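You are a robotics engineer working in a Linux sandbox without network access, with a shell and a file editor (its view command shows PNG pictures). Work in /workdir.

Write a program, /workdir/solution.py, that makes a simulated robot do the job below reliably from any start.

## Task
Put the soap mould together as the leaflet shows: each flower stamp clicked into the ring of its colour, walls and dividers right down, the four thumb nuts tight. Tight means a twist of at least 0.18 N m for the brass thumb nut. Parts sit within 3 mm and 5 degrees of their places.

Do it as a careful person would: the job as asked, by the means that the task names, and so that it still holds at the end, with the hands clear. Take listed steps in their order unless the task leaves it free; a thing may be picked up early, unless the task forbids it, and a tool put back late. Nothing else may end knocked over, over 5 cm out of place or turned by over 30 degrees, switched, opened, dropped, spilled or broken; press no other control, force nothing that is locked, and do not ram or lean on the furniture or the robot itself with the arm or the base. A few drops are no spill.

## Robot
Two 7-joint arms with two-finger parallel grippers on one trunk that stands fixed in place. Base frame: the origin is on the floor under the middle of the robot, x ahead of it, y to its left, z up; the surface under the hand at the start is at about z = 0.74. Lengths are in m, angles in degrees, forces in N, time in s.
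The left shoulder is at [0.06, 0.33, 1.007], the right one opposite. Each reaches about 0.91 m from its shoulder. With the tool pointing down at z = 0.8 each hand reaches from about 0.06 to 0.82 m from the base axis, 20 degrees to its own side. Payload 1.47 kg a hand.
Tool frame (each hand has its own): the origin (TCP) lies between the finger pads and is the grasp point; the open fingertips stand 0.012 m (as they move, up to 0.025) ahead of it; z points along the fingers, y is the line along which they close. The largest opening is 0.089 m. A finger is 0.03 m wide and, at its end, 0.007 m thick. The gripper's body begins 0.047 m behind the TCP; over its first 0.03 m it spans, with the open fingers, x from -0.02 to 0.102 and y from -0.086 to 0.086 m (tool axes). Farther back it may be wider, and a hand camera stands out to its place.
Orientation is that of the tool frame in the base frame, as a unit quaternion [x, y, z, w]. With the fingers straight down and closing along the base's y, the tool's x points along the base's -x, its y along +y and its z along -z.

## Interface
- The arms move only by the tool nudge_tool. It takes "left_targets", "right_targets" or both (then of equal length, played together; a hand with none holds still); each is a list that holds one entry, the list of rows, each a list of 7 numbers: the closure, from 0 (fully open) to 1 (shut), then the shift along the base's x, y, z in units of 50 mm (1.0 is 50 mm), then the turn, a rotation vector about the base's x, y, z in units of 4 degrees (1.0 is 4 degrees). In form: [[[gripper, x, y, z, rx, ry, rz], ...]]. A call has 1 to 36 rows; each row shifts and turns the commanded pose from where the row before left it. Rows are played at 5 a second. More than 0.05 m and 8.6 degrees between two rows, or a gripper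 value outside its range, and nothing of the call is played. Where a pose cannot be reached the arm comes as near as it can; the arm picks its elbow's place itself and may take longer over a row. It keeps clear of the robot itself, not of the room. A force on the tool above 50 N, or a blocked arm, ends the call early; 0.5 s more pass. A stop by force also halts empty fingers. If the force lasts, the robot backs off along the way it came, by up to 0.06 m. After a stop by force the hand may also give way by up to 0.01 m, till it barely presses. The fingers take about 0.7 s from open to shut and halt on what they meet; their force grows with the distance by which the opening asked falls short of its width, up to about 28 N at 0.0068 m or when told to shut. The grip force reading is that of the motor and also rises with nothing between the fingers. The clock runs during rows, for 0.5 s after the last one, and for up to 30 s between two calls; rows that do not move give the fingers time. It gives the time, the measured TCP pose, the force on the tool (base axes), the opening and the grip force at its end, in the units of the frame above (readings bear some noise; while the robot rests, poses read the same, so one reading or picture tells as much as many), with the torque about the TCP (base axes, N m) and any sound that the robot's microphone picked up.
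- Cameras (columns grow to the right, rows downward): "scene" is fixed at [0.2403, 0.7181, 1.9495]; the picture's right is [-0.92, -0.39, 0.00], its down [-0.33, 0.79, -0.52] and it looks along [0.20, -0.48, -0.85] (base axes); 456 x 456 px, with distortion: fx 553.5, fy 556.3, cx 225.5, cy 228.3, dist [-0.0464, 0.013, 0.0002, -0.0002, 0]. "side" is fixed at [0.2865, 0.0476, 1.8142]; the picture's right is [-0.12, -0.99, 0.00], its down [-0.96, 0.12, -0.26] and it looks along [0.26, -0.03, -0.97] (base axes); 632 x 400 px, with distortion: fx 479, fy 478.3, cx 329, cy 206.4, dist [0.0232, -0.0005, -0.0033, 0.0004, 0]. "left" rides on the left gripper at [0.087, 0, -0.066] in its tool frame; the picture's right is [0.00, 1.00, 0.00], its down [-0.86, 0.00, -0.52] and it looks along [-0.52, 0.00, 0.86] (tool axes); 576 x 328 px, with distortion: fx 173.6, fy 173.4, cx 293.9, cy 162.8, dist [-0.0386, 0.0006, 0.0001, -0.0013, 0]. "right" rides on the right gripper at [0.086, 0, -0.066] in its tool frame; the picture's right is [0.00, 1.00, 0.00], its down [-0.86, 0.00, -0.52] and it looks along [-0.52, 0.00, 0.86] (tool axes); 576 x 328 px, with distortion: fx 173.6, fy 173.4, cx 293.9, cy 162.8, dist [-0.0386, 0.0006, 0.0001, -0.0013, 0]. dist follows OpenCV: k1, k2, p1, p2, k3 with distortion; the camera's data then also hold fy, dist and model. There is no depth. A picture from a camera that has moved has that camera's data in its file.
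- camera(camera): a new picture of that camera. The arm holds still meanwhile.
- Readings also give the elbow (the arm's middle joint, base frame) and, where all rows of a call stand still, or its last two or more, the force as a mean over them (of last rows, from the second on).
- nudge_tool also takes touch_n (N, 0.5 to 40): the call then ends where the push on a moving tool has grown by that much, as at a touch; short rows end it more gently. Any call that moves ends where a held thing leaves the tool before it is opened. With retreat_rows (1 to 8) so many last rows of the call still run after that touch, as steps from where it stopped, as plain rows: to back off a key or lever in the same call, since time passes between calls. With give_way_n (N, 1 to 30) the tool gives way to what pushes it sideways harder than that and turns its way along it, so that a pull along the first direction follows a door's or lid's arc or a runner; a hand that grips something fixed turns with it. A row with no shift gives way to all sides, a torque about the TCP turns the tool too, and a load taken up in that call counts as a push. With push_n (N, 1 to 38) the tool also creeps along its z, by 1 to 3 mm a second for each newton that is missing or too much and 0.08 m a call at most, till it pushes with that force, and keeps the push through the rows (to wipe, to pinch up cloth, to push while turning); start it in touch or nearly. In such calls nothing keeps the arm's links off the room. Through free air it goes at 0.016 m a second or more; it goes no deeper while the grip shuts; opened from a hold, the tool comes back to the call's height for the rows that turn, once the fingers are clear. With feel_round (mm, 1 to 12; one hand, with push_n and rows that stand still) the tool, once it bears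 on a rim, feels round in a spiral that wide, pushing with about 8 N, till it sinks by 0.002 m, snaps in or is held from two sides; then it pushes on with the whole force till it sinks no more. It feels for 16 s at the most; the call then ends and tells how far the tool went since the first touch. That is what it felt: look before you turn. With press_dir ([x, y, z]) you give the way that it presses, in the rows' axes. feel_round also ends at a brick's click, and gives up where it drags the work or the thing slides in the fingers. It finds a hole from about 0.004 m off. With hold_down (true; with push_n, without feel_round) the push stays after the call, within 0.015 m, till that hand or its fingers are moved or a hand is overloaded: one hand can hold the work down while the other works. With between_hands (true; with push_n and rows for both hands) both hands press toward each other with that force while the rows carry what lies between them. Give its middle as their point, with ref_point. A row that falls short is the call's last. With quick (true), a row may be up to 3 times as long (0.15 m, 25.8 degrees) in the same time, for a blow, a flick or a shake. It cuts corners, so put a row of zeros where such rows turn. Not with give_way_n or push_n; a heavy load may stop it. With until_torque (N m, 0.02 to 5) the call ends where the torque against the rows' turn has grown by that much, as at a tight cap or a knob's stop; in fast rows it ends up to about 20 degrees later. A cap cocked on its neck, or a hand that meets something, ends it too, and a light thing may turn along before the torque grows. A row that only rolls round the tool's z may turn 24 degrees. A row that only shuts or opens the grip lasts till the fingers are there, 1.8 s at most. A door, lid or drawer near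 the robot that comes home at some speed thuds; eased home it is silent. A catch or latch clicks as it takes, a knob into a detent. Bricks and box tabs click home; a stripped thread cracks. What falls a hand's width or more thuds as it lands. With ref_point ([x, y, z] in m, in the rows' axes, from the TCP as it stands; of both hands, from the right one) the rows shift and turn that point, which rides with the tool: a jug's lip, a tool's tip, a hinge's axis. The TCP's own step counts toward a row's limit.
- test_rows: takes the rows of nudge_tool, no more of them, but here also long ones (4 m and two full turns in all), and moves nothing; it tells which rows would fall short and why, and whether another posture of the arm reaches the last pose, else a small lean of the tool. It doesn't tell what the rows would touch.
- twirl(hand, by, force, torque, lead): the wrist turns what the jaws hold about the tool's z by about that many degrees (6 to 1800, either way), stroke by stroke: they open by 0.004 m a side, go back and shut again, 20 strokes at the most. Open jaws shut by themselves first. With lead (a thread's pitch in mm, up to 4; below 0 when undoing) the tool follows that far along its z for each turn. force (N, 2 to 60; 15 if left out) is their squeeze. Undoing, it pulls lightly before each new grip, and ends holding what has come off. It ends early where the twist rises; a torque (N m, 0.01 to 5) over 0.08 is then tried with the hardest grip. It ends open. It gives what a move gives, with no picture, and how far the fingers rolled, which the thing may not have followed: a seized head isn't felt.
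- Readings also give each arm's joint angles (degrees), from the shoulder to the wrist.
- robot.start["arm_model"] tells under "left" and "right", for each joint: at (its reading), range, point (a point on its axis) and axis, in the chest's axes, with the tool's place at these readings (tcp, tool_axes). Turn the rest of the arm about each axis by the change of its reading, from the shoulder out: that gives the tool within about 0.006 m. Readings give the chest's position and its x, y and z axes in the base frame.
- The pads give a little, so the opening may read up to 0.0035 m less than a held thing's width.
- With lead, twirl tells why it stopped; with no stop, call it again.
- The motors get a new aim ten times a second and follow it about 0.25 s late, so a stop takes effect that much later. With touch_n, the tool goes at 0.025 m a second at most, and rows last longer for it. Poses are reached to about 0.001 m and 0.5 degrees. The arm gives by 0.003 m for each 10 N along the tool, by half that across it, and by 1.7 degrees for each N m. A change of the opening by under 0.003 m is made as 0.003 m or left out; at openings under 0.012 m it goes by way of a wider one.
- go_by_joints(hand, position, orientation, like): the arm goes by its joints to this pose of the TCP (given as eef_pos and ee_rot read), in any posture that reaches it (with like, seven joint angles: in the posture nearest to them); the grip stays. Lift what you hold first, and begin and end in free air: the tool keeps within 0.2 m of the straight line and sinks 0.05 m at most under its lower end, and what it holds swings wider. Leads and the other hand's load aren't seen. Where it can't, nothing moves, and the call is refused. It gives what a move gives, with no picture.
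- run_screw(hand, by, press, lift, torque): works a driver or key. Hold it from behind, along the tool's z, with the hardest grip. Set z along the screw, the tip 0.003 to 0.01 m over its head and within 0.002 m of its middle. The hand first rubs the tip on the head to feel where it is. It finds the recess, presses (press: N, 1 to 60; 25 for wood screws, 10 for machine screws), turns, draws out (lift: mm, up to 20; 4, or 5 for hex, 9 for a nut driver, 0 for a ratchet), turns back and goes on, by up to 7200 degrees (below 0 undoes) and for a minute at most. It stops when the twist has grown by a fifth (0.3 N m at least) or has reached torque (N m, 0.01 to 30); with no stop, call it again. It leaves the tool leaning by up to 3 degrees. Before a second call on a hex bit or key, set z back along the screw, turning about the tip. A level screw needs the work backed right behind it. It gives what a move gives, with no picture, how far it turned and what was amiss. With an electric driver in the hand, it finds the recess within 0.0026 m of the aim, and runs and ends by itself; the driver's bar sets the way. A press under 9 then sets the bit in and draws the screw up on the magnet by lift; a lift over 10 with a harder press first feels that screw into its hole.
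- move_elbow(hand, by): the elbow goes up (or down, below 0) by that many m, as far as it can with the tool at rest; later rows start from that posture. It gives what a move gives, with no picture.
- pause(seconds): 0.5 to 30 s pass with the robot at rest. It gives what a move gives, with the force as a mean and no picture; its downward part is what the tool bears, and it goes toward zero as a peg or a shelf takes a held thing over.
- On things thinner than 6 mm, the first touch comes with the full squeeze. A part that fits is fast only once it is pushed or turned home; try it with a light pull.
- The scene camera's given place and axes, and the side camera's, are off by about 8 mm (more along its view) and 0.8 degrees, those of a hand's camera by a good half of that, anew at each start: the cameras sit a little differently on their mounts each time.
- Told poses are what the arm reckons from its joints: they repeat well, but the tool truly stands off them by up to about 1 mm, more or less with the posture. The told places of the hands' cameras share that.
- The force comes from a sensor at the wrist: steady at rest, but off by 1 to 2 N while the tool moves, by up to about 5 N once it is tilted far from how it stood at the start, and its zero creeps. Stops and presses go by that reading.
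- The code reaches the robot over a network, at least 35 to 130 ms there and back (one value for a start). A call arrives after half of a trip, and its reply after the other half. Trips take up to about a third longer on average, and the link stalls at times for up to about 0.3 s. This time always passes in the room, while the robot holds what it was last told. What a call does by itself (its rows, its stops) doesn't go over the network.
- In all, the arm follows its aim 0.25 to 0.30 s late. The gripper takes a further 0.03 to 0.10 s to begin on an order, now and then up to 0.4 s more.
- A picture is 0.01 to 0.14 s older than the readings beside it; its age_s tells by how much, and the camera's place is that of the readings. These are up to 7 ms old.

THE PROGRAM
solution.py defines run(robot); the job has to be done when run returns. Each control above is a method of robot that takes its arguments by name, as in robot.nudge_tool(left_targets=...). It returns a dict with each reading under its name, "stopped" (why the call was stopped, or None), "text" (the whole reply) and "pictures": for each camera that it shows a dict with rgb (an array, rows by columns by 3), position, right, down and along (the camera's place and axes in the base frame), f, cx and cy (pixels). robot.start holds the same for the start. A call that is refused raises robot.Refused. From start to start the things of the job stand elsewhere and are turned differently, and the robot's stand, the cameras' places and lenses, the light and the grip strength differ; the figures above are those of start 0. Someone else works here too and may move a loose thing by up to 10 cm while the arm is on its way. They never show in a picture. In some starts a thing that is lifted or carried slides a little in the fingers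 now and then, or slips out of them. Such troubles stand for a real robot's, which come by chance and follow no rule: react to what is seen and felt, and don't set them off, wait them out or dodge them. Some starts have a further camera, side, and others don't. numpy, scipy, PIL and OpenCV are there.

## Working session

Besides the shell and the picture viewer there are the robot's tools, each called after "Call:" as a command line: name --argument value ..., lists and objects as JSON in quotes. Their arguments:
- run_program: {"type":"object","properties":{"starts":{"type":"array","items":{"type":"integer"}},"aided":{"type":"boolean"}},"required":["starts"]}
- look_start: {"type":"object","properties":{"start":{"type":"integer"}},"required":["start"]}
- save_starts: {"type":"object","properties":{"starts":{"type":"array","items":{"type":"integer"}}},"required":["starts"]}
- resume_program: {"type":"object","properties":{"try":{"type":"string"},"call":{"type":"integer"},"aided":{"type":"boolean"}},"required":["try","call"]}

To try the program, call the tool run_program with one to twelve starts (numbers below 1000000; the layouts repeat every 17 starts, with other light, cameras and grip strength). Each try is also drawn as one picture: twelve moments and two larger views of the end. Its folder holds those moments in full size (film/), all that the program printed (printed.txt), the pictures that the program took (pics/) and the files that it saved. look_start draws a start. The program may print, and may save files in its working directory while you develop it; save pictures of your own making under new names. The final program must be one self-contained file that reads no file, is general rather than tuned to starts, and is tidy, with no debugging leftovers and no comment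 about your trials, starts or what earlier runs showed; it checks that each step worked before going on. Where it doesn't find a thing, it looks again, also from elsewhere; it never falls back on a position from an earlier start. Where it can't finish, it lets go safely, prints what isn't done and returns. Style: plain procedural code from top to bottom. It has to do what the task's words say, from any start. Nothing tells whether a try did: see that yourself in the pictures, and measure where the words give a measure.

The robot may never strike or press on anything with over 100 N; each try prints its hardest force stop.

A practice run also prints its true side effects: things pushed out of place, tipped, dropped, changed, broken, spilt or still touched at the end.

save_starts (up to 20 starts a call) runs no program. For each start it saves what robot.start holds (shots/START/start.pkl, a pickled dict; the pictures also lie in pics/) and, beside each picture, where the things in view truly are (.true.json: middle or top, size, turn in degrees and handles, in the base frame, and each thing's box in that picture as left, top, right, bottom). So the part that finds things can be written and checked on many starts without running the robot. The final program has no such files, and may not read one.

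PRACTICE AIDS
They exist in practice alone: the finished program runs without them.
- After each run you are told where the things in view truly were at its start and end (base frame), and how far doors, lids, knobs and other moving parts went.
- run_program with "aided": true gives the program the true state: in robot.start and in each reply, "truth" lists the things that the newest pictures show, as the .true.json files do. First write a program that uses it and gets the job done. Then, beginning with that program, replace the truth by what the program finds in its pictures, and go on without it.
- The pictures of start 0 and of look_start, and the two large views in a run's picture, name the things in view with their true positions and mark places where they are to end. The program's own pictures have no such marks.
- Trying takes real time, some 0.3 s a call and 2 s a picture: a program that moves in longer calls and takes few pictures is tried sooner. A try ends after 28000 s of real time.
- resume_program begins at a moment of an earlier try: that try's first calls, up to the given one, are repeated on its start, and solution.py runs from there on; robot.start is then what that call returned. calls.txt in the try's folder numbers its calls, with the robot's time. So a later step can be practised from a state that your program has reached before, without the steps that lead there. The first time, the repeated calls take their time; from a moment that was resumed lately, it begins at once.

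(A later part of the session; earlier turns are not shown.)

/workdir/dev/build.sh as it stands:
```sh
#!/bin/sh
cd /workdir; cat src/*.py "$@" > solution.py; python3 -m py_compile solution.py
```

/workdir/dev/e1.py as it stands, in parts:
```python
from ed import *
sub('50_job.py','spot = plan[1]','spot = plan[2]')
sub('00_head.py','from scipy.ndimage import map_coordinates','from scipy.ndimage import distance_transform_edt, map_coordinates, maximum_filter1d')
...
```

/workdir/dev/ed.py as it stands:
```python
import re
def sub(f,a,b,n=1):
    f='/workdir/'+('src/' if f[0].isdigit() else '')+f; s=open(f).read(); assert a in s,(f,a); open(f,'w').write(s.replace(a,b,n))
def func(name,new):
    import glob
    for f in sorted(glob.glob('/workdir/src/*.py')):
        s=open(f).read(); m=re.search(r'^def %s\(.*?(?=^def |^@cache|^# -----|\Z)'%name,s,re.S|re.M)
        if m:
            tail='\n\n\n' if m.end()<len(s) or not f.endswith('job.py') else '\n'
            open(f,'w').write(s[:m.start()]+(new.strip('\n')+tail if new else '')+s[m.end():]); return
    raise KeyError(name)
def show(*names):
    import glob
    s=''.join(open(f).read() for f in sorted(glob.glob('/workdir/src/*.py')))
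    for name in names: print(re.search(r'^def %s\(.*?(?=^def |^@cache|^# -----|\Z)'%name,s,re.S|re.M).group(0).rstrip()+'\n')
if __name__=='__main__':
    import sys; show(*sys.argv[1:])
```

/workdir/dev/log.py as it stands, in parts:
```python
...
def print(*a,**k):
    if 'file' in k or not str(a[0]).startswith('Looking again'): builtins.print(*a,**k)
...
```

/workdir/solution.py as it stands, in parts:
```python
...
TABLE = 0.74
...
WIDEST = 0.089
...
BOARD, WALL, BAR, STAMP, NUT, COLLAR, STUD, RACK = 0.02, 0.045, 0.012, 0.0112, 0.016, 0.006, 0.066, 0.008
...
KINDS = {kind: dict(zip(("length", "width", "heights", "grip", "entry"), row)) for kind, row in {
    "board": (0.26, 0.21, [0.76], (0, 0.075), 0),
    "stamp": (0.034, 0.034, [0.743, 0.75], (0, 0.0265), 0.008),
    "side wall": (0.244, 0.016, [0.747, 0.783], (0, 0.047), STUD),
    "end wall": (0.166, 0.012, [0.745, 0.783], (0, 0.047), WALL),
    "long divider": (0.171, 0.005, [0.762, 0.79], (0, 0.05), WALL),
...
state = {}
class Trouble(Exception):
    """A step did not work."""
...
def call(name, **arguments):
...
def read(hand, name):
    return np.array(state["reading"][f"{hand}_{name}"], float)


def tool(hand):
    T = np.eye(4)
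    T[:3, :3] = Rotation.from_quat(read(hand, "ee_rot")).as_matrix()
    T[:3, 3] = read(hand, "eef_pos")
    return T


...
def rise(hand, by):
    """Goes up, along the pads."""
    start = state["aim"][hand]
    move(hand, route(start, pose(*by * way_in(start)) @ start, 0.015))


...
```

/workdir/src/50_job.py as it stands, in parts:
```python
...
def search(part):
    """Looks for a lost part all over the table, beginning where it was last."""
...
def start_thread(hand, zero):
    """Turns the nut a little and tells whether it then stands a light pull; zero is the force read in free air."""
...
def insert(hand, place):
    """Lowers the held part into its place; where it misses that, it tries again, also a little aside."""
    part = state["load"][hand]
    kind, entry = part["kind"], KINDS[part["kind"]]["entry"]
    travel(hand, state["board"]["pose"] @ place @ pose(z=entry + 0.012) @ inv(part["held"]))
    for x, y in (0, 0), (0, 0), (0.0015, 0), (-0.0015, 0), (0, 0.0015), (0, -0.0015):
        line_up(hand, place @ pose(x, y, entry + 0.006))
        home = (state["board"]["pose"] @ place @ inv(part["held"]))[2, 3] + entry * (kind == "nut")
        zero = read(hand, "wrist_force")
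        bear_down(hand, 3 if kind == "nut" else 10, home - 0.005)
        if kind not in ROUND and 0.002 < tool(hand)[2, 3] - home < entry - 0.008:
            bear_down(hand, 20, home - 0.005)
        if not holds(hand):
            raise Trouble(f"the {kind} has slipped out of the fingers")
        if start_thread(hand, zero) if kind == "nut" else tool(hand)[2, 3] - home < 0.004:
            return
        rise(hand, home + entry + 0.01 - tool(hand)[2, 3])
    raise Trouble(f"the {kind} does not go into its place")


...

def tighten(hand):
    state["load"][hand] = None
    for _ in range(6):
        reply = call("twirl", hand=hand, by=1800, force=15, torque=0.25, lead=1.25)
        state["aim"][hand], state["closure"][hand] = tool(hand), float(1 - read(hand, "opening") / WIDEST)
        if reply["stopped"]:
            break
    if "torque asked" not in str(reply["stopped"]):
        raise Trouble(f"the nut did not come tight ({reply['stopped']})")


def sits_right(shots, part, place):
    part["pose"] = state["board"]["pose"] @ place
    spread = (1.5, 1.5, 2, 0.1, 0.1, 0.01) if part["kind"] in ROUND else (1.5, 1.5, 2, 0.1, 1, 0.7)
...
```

```bash
cd /workdir; dev/build.sh; for d in runs/039*; do sed -n '/== FIT nut/,$p' $d/log.txt | grep -v "measure nut\|mould \[" | cut -c1-190; echo; done
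```

```text
#683 t1065 == FIT nut yel @[434  42 747] [0 0 0] -> (467.9 149.3 816.8 y-7.1) right c0.0 g(0.0 0.0 29.0 y-165.0) tilt0 o49
#691 t1083 == OFF (0.0035, 0)
#692 t1083    load [-0.2 -0.2 -1.8 -0.1  0.   0. ] 0.94/35
#697 t1089    load [-0.4  0.1 -1.3 -0.2  0.1  0. ] 0.97/34
#708 t1100    bear 3 floor848.6 end (471.3 149.5 853.6 y-172.1) side1.5 n8 858.3:0 856.9:0 855.7:0 854.5:0 854.2:0 853.5:2 853.5:5 853.6:1
#714 t1106    pull False 853.8:0.2 854.9:0.0 856.1:-0.1 857.2:-0.1 858.6:0.1 860.3:0.0
#716 t1107    load [-0.3  0.2 -1.3 -0.3 -0.  -0. ] 0.94/34
#721 t1112    load [-0.2 -0.1 -1.7 -0.3 -0.1 -0. ] 0.97/33
#734 t1126    bear 3 floor848.3 end (467.0 149.5 852.0 y-171.7) side2.3 n9 857.7:0 856.5:-0 854.9:0 854.7:0 852.0:-1 852.0:-0 852.0:2 852.0:6 852.0:3
#740 t1132    pull True 851.9:3.1 851.9:0.1 851.9:-1.6 851.9:-2.8 851.9:-4.5 851.9:3.1
#741 t1193    ! twirl (467.1 149.0 847.6 y62.5) o40.7 fingers rolled: 1010.0 / strokes: 7
#742 t1253    ! twirl (467.6 149.9 843.4 y62.3) o40.7 fingers rolled: 900.0 / strokes: 6
#743 t1288    ! twirl (466.6 149.0 842.4 y-145.0) o40.0 fingers rolled: 232.0 / strokes: 4 / stopped: the twist at the wrist rose to the torque asked for
#745 t1289 == FIT nut yel @[ 434 -359  747] [0 0 0] -> (497.1 -64.0 817.1 y-7.2) right c0.0 g(0.0 0.0 29.0 y-165.0) tilt0 o49
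#752 t1308 == OFF (0, 0.002)
#753 t1308    load [ 0.1  0.4 -0.9  0.1 -0.1  0. ] 0.97/34
#765 t1320    bear 3 floor849.3 end (497.2 -61.3 855.1 y-172.1) side1.5 n8 859.1:0 857.7:0 856.6:-0 855.1:0 854.4:1 854.4:3 854.4:5 855.1:0
#771 t1326    pull False 855.2:0.0 855.7:0.0 857.6:0.0 858.2:-0.1 860.0:0.1 860.9:-0.1
#773 t1327    load [ 0.3  0.1 -0.5  0.2 -0.2  0. ] 0.97/34
#778 t1333    load [ 0.4  0.2 -0.7  0.3 -0.3  0. ] 0.97/34
#785 t1340    bear 3 floor849.2 end (496.1 -64.2 852.9 y-172.2) side4.5 n7 858.7:0 857.3:0 856.2:0 855.0:0 852.9:-2 852.9:3 852.9:2
#789 t1344    pull True 852.8:1.9 852.8:0.1 852.9:-5.2 852.9:-1.2
#790 t1406    ! twirl (496.0 -64.4 848.8 y52.8) o40.5 fingers rolled: 1020.0 / strokes: 7
#791 t1467    ! twirl (495.2 -64.9 846.0 y52.4) o39.6 fingers rolled: 900.0 / strokes: 6
#792 t1500    ! twirl (495.5 -64.3 845.4 y-131.1) o39.6 fingers rolled: 231.0 / strokes: 4 / stopped: the twist at the wrist rose to the torque asked for
#794 t1501 == FIT nut yel @[439 -42 748] [0 0 0] -> (640.7 173.3 817.0 y52.6) left c0.2 g(0.0 0.0 29.0 y-0.0) tilt0 o49
#804 t1535 == OFF (-0.002, -0.002)
#805 t1535    load [ 0.3  0.4  0.7 -0.1 -0.1  0. ] 0.97/36
#817 t1547    bear 3 floor850.5 end (641.1 170.5 854.9 y53.0) side1.4 n8 860.4:0 859.0:0 857.7:0 856.4:0 854.9:-1 854.9:2 854.9:5 854.9:1
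#821 t1551    pull True 854.8:1.1 854.8:-1.2 854.8:-5.9 854.8:-0.3
#822 t1612    ! twirl (642.0 171.7 852.5 y-22.2) o40.7 fingers rolled: 960.0 / strokes: 6
#823 t1672    ! twirl (642.6 172.0 849.2 y-22.3) o40.7 fingers rolled: 900.0 / strokes: 6
#824 t1717    ! twirl (642.2 171.5 849.2 y105.3) o40.7 fingers rolled: 340.0 / strokes: 6 / stopped: the twist at the wrist rose to the torque asked for
#826 t1718 == FIT nut yel @[ 533 -429  747] [0 0 0] -> (669.4 -42.2 816.7 y7.3) right c0.0 g(0.0 0.0 29.0 y90.0) tilt0 o49
#834 t1742 == OFF (0, -0.006)
#835 t1742    load [-0.1 -0.1 -0.2  0.   0.1  0. ] 0.81/36
#840 t1748    load [-0.1  0.2 -0.3  0.1  0.3 -0. ] 0.86/37
#852 t1761    bear 3 floor850.2 end (671.0 -48.1 854.7 y97.4) side0.9 n8 860.0:0 858.9:0 857.5:0 855.9:0 854.8:0 854.7:1 854.7:4 854.7:1
#858 t1766    pull False 854.6:0.6 855.5:-0.2 857.1:0.0 857.9:0.1 859.5:0.1 860.2:-0.1
#860 t1767    load [ 0.1  0.3 -0.5  0.1  0.2 -0. ] 0.81/36
#865 t1773    load [ 0.4 -0.3 -0.5  0.1  0.2  0. ] 0.91/35
#879 t1788    bear 3 floor850.0 end (669.0 -42.1 853.0 y97.6) side3.0 n10 858.0:0 856.8:0 856.5:0 855.0:0 853.0:-1 853.0:0 853.0:2 853.0:5 853.0:-1
#882 t1791    pull True 852.9:-2.1 852.9:-4.1 852.9:-2.8
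#883 t1852    ! twirl (669.6 -42.3 847.5 y42.5) o40.5 fingers rolled: 940.0 / strokes: 6
#884 t1914    ! twirl (668.6 -42.0 842.7 y41.9) o40.5 fingers rolled: 900.0 / strokes: 6
#885 t1948    ! twirl (669.3 -42.8 842.7 y152.3) o39.1 fingers rolled: 308.0 / strokes: 4 / stopped: the twist at the wrist rose to the torque asked for

#729 t1066 == FIT nut yel @[441 200 748] [0 0 0] -> (424.2 109.2 817.6 y5.6) left c0.0 g(0.0 0.0 29.0 y-135.0) tilt0 o49
#737 t1087 == OFF (0.0035, 0)
#738 t1087    load [ 0.2  0.6 -1.2 -0.  -0.1 -0. ] 0.85/33
#750 t1099    bear 3 floor849.0 end (425.2 109.7 852.7 y-129.2) side4.1 n8 859.1:0 857.6:0 856.6:-0 855.2:-0 852.6:-2 852.6:1 852.6:3 852.7:0
#754 t1103    pull True 852.6:0.4 852.6:-2.1 852.6:-5.1 852.6:-0.2
#755 t1166    ! twirl (425.4 109.8 848.4 y-4.7) o40.3 fingers rolled: 1120.0 / strokes: 7
#756 t1226    ! twirl (426.1 109.6 845.3 y-5.5) o39.5 fingers rolled: 900.0 / strokes: 6
#757 t1249    ! twirl (425.4 109.8 844.8 y89.0) o39.5 fingers rolled: 132.0 / strokes: 3 / stopped: the twist at the wrist rose to the torque asked for
#759 t1251 == FIT nut yel @[560 199 748] [0 0 0] -> (639.2 130.2 817.2 y5.4) left c0.0 g(0.0 0.0 29.0 y-90.0) tilt0 o49
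#767 t1269 == OFF (0, 0.002)
#768 t1269    load [ 0.2  0.6 -0.5  0.   0.   0. ] 0.94/36
#773 t1275    load [ 0.7  0.7 -1.2  0.1 -0.   0. ] 0.91/35
#785 t1286    bear 3 floor849.5 end (639.7 131.0 853.4 y-84.1) side3.8 n8 859.1:-0 857.6:0 856.3:0 855.4:0 853.4:-0 853.4:3 853.4:4 853.4:2
#791 t1292    pull True 853.4:2.0 853.4:0.5 853.4:-1.0 853.4:-2.7 853.4:-5.1 853.4:0.7
#792 t1356    ! twirl (639.4 131.7 849.1 y-19.8) o40.3 fingers rolled: 1180.0 / strokes: 7
#793 t1416    ! twirl (639.1 132.2 847.3 y-20.0) o40.3 fingers rolled: 900.0 / strokes: 6
#794 t1438    ! twirl (639.5 132.7 847.1 y79.0) o39.5 fingers rolled: 63.0 / strokes: 3 / stopped: the twist at the wrist rose to the torque asked for
#796 t1440 == FIT nut yel @[ 516 -468  748] [0 0 0] -> (441.7 -64.5 816.7 y5.9) right c0.0 g(0.0 0.0 29.0 y-90.0) tilt0 o49
#804 t1467 == OFF (-0.002, -0.002)
#805 t1467    load [ 0.   0.3 -0.4  0.1  0.   0. ] 0.94/34
#810 t1473    load [ 0.1  1.1 -1.1  0.1  0.1  0. ] 0.89/36
#820 t1483    bear 3 floor849.1 end (440.0 -66.7 855.7 y-84.2) side1.5 n6 858.5:-0 857.2:-0 855.9:-0 855.7:2 855.7:5 855.7:1
#826 t1488    pull False 855.7:0.6 856.4:-0.2 857.6:-0.2 859.2:-0.5 859.9:-0.5 861.9:-0.3
#828 t1489    load [ 0.1  0.8 -0.5  0.2  0.2 -0. ] 0.94/34
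#831 t1492    load [ 0.1  0.4 -0.4  0.3  0.3  0. ] 0.94/33
#842 t1503    bear 3 floor850.0 end (441.4 -63.8 854.5 y-84.5) side2.5 n7 859.1:0 858.9:0 857.6:0 856.1:-0 854.5:-0 854.5:3 854.5:2
#846 t1507    pull True 854.4:1.7 854.4:-0.9 854.4:-4.0 854.4:0.0
#847 t1571    ! twirl (441.4 -63.5 849.8 y60.0) o40.3 fingers rolled: 1100.0 / strokes: 7
#848 t1633    ! twirl (441.0 -63.3 846.3 y60.0) o39.5 fingers rolled: 900.0 / strokes: 6
#849 t1657    ! twirl (440.6 -63.0 846.4 y131.5) o39.5 fingers rolled: 133.0 / strokes: 3 / stopped: the twist at the wrist rose to the torque asked for
#851 t1659 == FIT nut yel @[ 625 -395  748] [0 0 0] -> (655.0 -44.2 817.8 y5.4) right c0.0 g(0.0 0.0 29.0 y-90.0) tilt0 o49
#858 t1678 == OFF (0, -0.006)
#859 t1678    load [ 0.2  0.6 -1.5  0.  -0.1  0. ] 0.97/34
#864 t1684    load [ 0.7  0.5 -1.3  0.1 -0.1  0. ] 0.97/34
#875 t1695    bear 3 floor849.5 end (655.7 -50.1 854.8 y-84.7) side1.2 n7 859.1:-0 858.1:0 856.7:-0 855.2:-0 854.8:1 854.8:4 854.8:1
#881 t1700    pull False 854.8:0.4 855.5:0.0 857.8:-0.2 858.7:-0.3 859.8:-0.3 860.9:-0.3
#883 t1701    load [ 0.8  0.7 -1.9  0.1 -0.2 -0. ] 0.91/34
#888 t1707    load [ 0.7  0.7 -1.6  0.2 -0.1 -0. ] 0.97/34
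#900 t1719    bear 3 floor849.3 end (655.3 -44.9 853.9 y-85.1) side1.3 n8 859.3:0 857.7:0 856.6:0 855.1:-0 853.9:0 853.9:2 853.9:4 853.9:1
#904 t1723    pull True 853.9:0.9 853.9:-1.1 853.9:-3.7 853.9:-0.4
#905 t1786    ! twirl (655.2 -44.7 851.7 y29.3) o40.3 fingers rolled: 1130.0 / strokes: 7
#906 t1846    ! twirl (655.7 -44.4 849.1 y38.9) o39.5 fingers rolled: 890.0 / strokes: 6
#907 t1870    ! twirl (655.7 -44.8 848.4 y135.2) o39.5 fingers rolled: 132.0 / strokes: 3 / stopped: the twist at the wrist rose to the torque asked for
```

```bash
cd /workdir; python3 dev/ed.py fingertip; python3 - <<'E'
import glob,re,numpy as np
R=[]
for f in sorted(glob.glob('runs/0[23]*/log.txt')):
    cur=None
    for l in open(f):
        if 'bear 3 ' in l or 'pull True' in l:
            z,F=map(float,l.split()[-1].split(':')); cur=[f[5:20],z,F,[]]
        m=re.search(r'twirl \(\S+ \S+ (\S+) .*rolled: (\S+)',l)
        if m and cur:
            cur[3].append((float(m[1]),float(m[2])))
            if 'torque asked' in l: R.append(cur); cur=None
print(len(R))
A=np.array([(r[1],r[2],r[3][-1][0],sum(x[1] for x in r[3]),int(r[0][:3])) for r in R if len(r[3])>=2])
old=A[A[:,4]<34]
for F in range(-3,5):
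    k=np.rint(old[:,1])==F
    if k.any(): print(F,k.sum(),'descent %.1f +- %.1f'%((old[k,0]-old[k,2]).mean(),(old[k,0]-old[k,2]).std()),'min z',old[k,2].min())
print(np.percentile(old[:,2],[0,2,10,50,90,98,100]),np.percentile(old[:,3],[0,2,10,50,90,98,100]))
for r in sorted(R,key=lambda r:r[3][-1][0])[:8]: print(r)
E
```

```text
def fingertip(opening):
    """How far ahead of the tool's origin the fingers end."""
    return np.interp(opening, [0, 0.018, 0.034, 0.045, 0.06, 0.089], [0.025, 0.0255, 0.025, 0.0237, 0.021, 0.0125])

201
-2 9 descent 6.8 +- 1.5 min z 845.7
-1 11 descent 7.2 +- 1.7 min z 842.8
0 33 descent 6.5 +- 1.1 min z 844.4
1 123 descent 6.8 +- 1.4 min z 842.2
2 12 descent 6.6 +- 1.6 min z 843.0
3 4 descent 7.0 +- 0.6 min z 845.2
[842.2   844.382 845.22  846.9   848.9   850.454 852.   ] [2113.   2123.82 2143.2  2162.   2179.   2340.   2442.  ]
['028_start174/lo', 852.5, 1.0, [(847.8, 950.0), (843.8, 900.0), (842.2, 319.0)]]
['039_start256/lo', 851.9, 3.1, [(847.6, 1010.0), (843.4, 900.0), (842.4, 232.0)]]
['039_start256/lo', 852.9, -2.8, [(847.5, 940.0), (842.7, 900.0), (842.7, 308.0)]]
['029_start184/lo', 853.1, -1.0, [(849.0, 990.0), (845.1, 900.0), (842.8, 284.0)]]
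['030_start208/lo', 852.7, 2.0, [(848.6, 1100.0), (844.6, 890.0), (843.0, 140.0)]]
['030_start206/lo', 853.4, 1.0, [(849.0, 1090.0), (845.7, 900.0), (844.3, 361.0)]]
['026_start122/lo', 853.0, 0.0, [(848.7, 1150.0), (845.9, 900.0), (844.4, 108.0)]]
['028_start172/lo', 853.6, -1.0, [(849.2, 940.0), (845.4, 910.0), (844.4, 310.0)]]
```

```bash
cd /workdir/dev; python3 - <<'E'
from ed import *
func('tighten','''def tighten(hand):
    """Screws the nut down; the fingertips are kept off the bar, so that the twist that is felt is the nut's."""
    state["load"][hand], lowest = None, TABLE + BOARD + WALL + BAR + KINDS["nut"]["grip"][1]
    for _ in range(6):
        reply = call("twirl", hand=hand, by=1800, force=15, torque=0.25, lead=1.25)
        state["aim"][hand], state["closure"][hand] = tool(hand), float(1 - read(hand, "opening") / WIDEST)
        if reply["stopped"]:
            break
        if tool(hand)[2, 3] < lowest:
            rise(hand, lowest + 0.0015 - tool(hand)[2, 3])
    if "torque asked" not in str(reply["stopped"]):
        raise Trouble(f"the nut did not come tight ({reply['stopped'] or 'it keeps turning'})")
''')
sub('50_job.py','''        if start_thread(hand, zero) if kind == "nut" else tool(hand)[2, 3] - home < 0.004:
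            return
''','''        seated = start_thread(hand, zero) if kind == "nut" else tool(hand)[2, 3] - home < 0.004
        if seated:
            return
''')
E
cd ..; dev/build.sh; diff solution_033.py.bak solution.py; awk 'length>120' solution.py | wc -l; python3 -m pyflakes solution.py 2>&1 | head; grep -n "open(\|pickle\|note(" solution.py; for s in 255 257 258 259 260 261 264 266 267 269 270 271; do echo -n "$((s%17)) "; done
```

```text
1311a1312,1317
> def relax(hand):
>     """Takes the aim to where the tool is, so that it neither pushes nor pulls."""
>     play(hand, route(state["aim"][hand], tool(hand), 0.01))
>     state["aim"][hand] = tool(hand)
> 
> 
1326,1327c1332
<     play(hand, route(state["aim"][hand], tool(hand), 0.01))
<     state["aim"][hand] = tool(hand)
---
>     relax(hand)
1651a1657,1668
> def start_thread(hand, zero):
>     """Turns the nut a little and tells whether it then stands a light pull; zero is the force read in free air."""
>     seat = state["aim"][hand]
>     play(hand, route(seat, seat @ pose(yaw=15), 0.01))
>     for _ in range(5):
>         play(hand, [raised(state["aim"][hand], 0.0012)])
>         if (zero - read(hand, "wrist_force"))[2] > 3.5:
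>             relax(hand)
>             return True
>     return False
> 
> 
1653c1670
<     """Lowers the held part into its place; where it bears on something, it tries again a little aside."""
---
>     """Lowers the held part into its place; where it misses that, it tries again, also a little aside."""
1659a1677
>         zero = read(hand, "wrist_force")
1665c1683,1684
<         if tool(hand)[2, 3] - home < 0.004:
---
>         seated = start_thread(hand, zero) if kind == "nut" else tool(hand)[2, 3] - home < 0.004
>         if seated:
1686c1705,1706
<     state["load"][hand] = None
---
>     """Screws the nut down; the fingertips are kept off the bar, so that the twist that is felt is the nut's."""
>     state["load"][hand], lowest = None, TABLE + BOARD + WALL + BAR + KINDS["nut"]["grip"][1]
1691a1712,1713
>         if tool(hand)[2, 3] < lowest:
>             rise(hand, lowest + 0.0015 - tool(hand)[2, 3])
1693c1715
<         raise Trouble(f"the nut did not come tight ({reply['stopped']})")
---
>         raise Trouble(f"the nut did not come tight ({reply['stopped'] or 'it keeps turning'})")
0
python3.13: No module named pyflakes
0 2 3 4 5 6 9 11 12 14 15 16 
```

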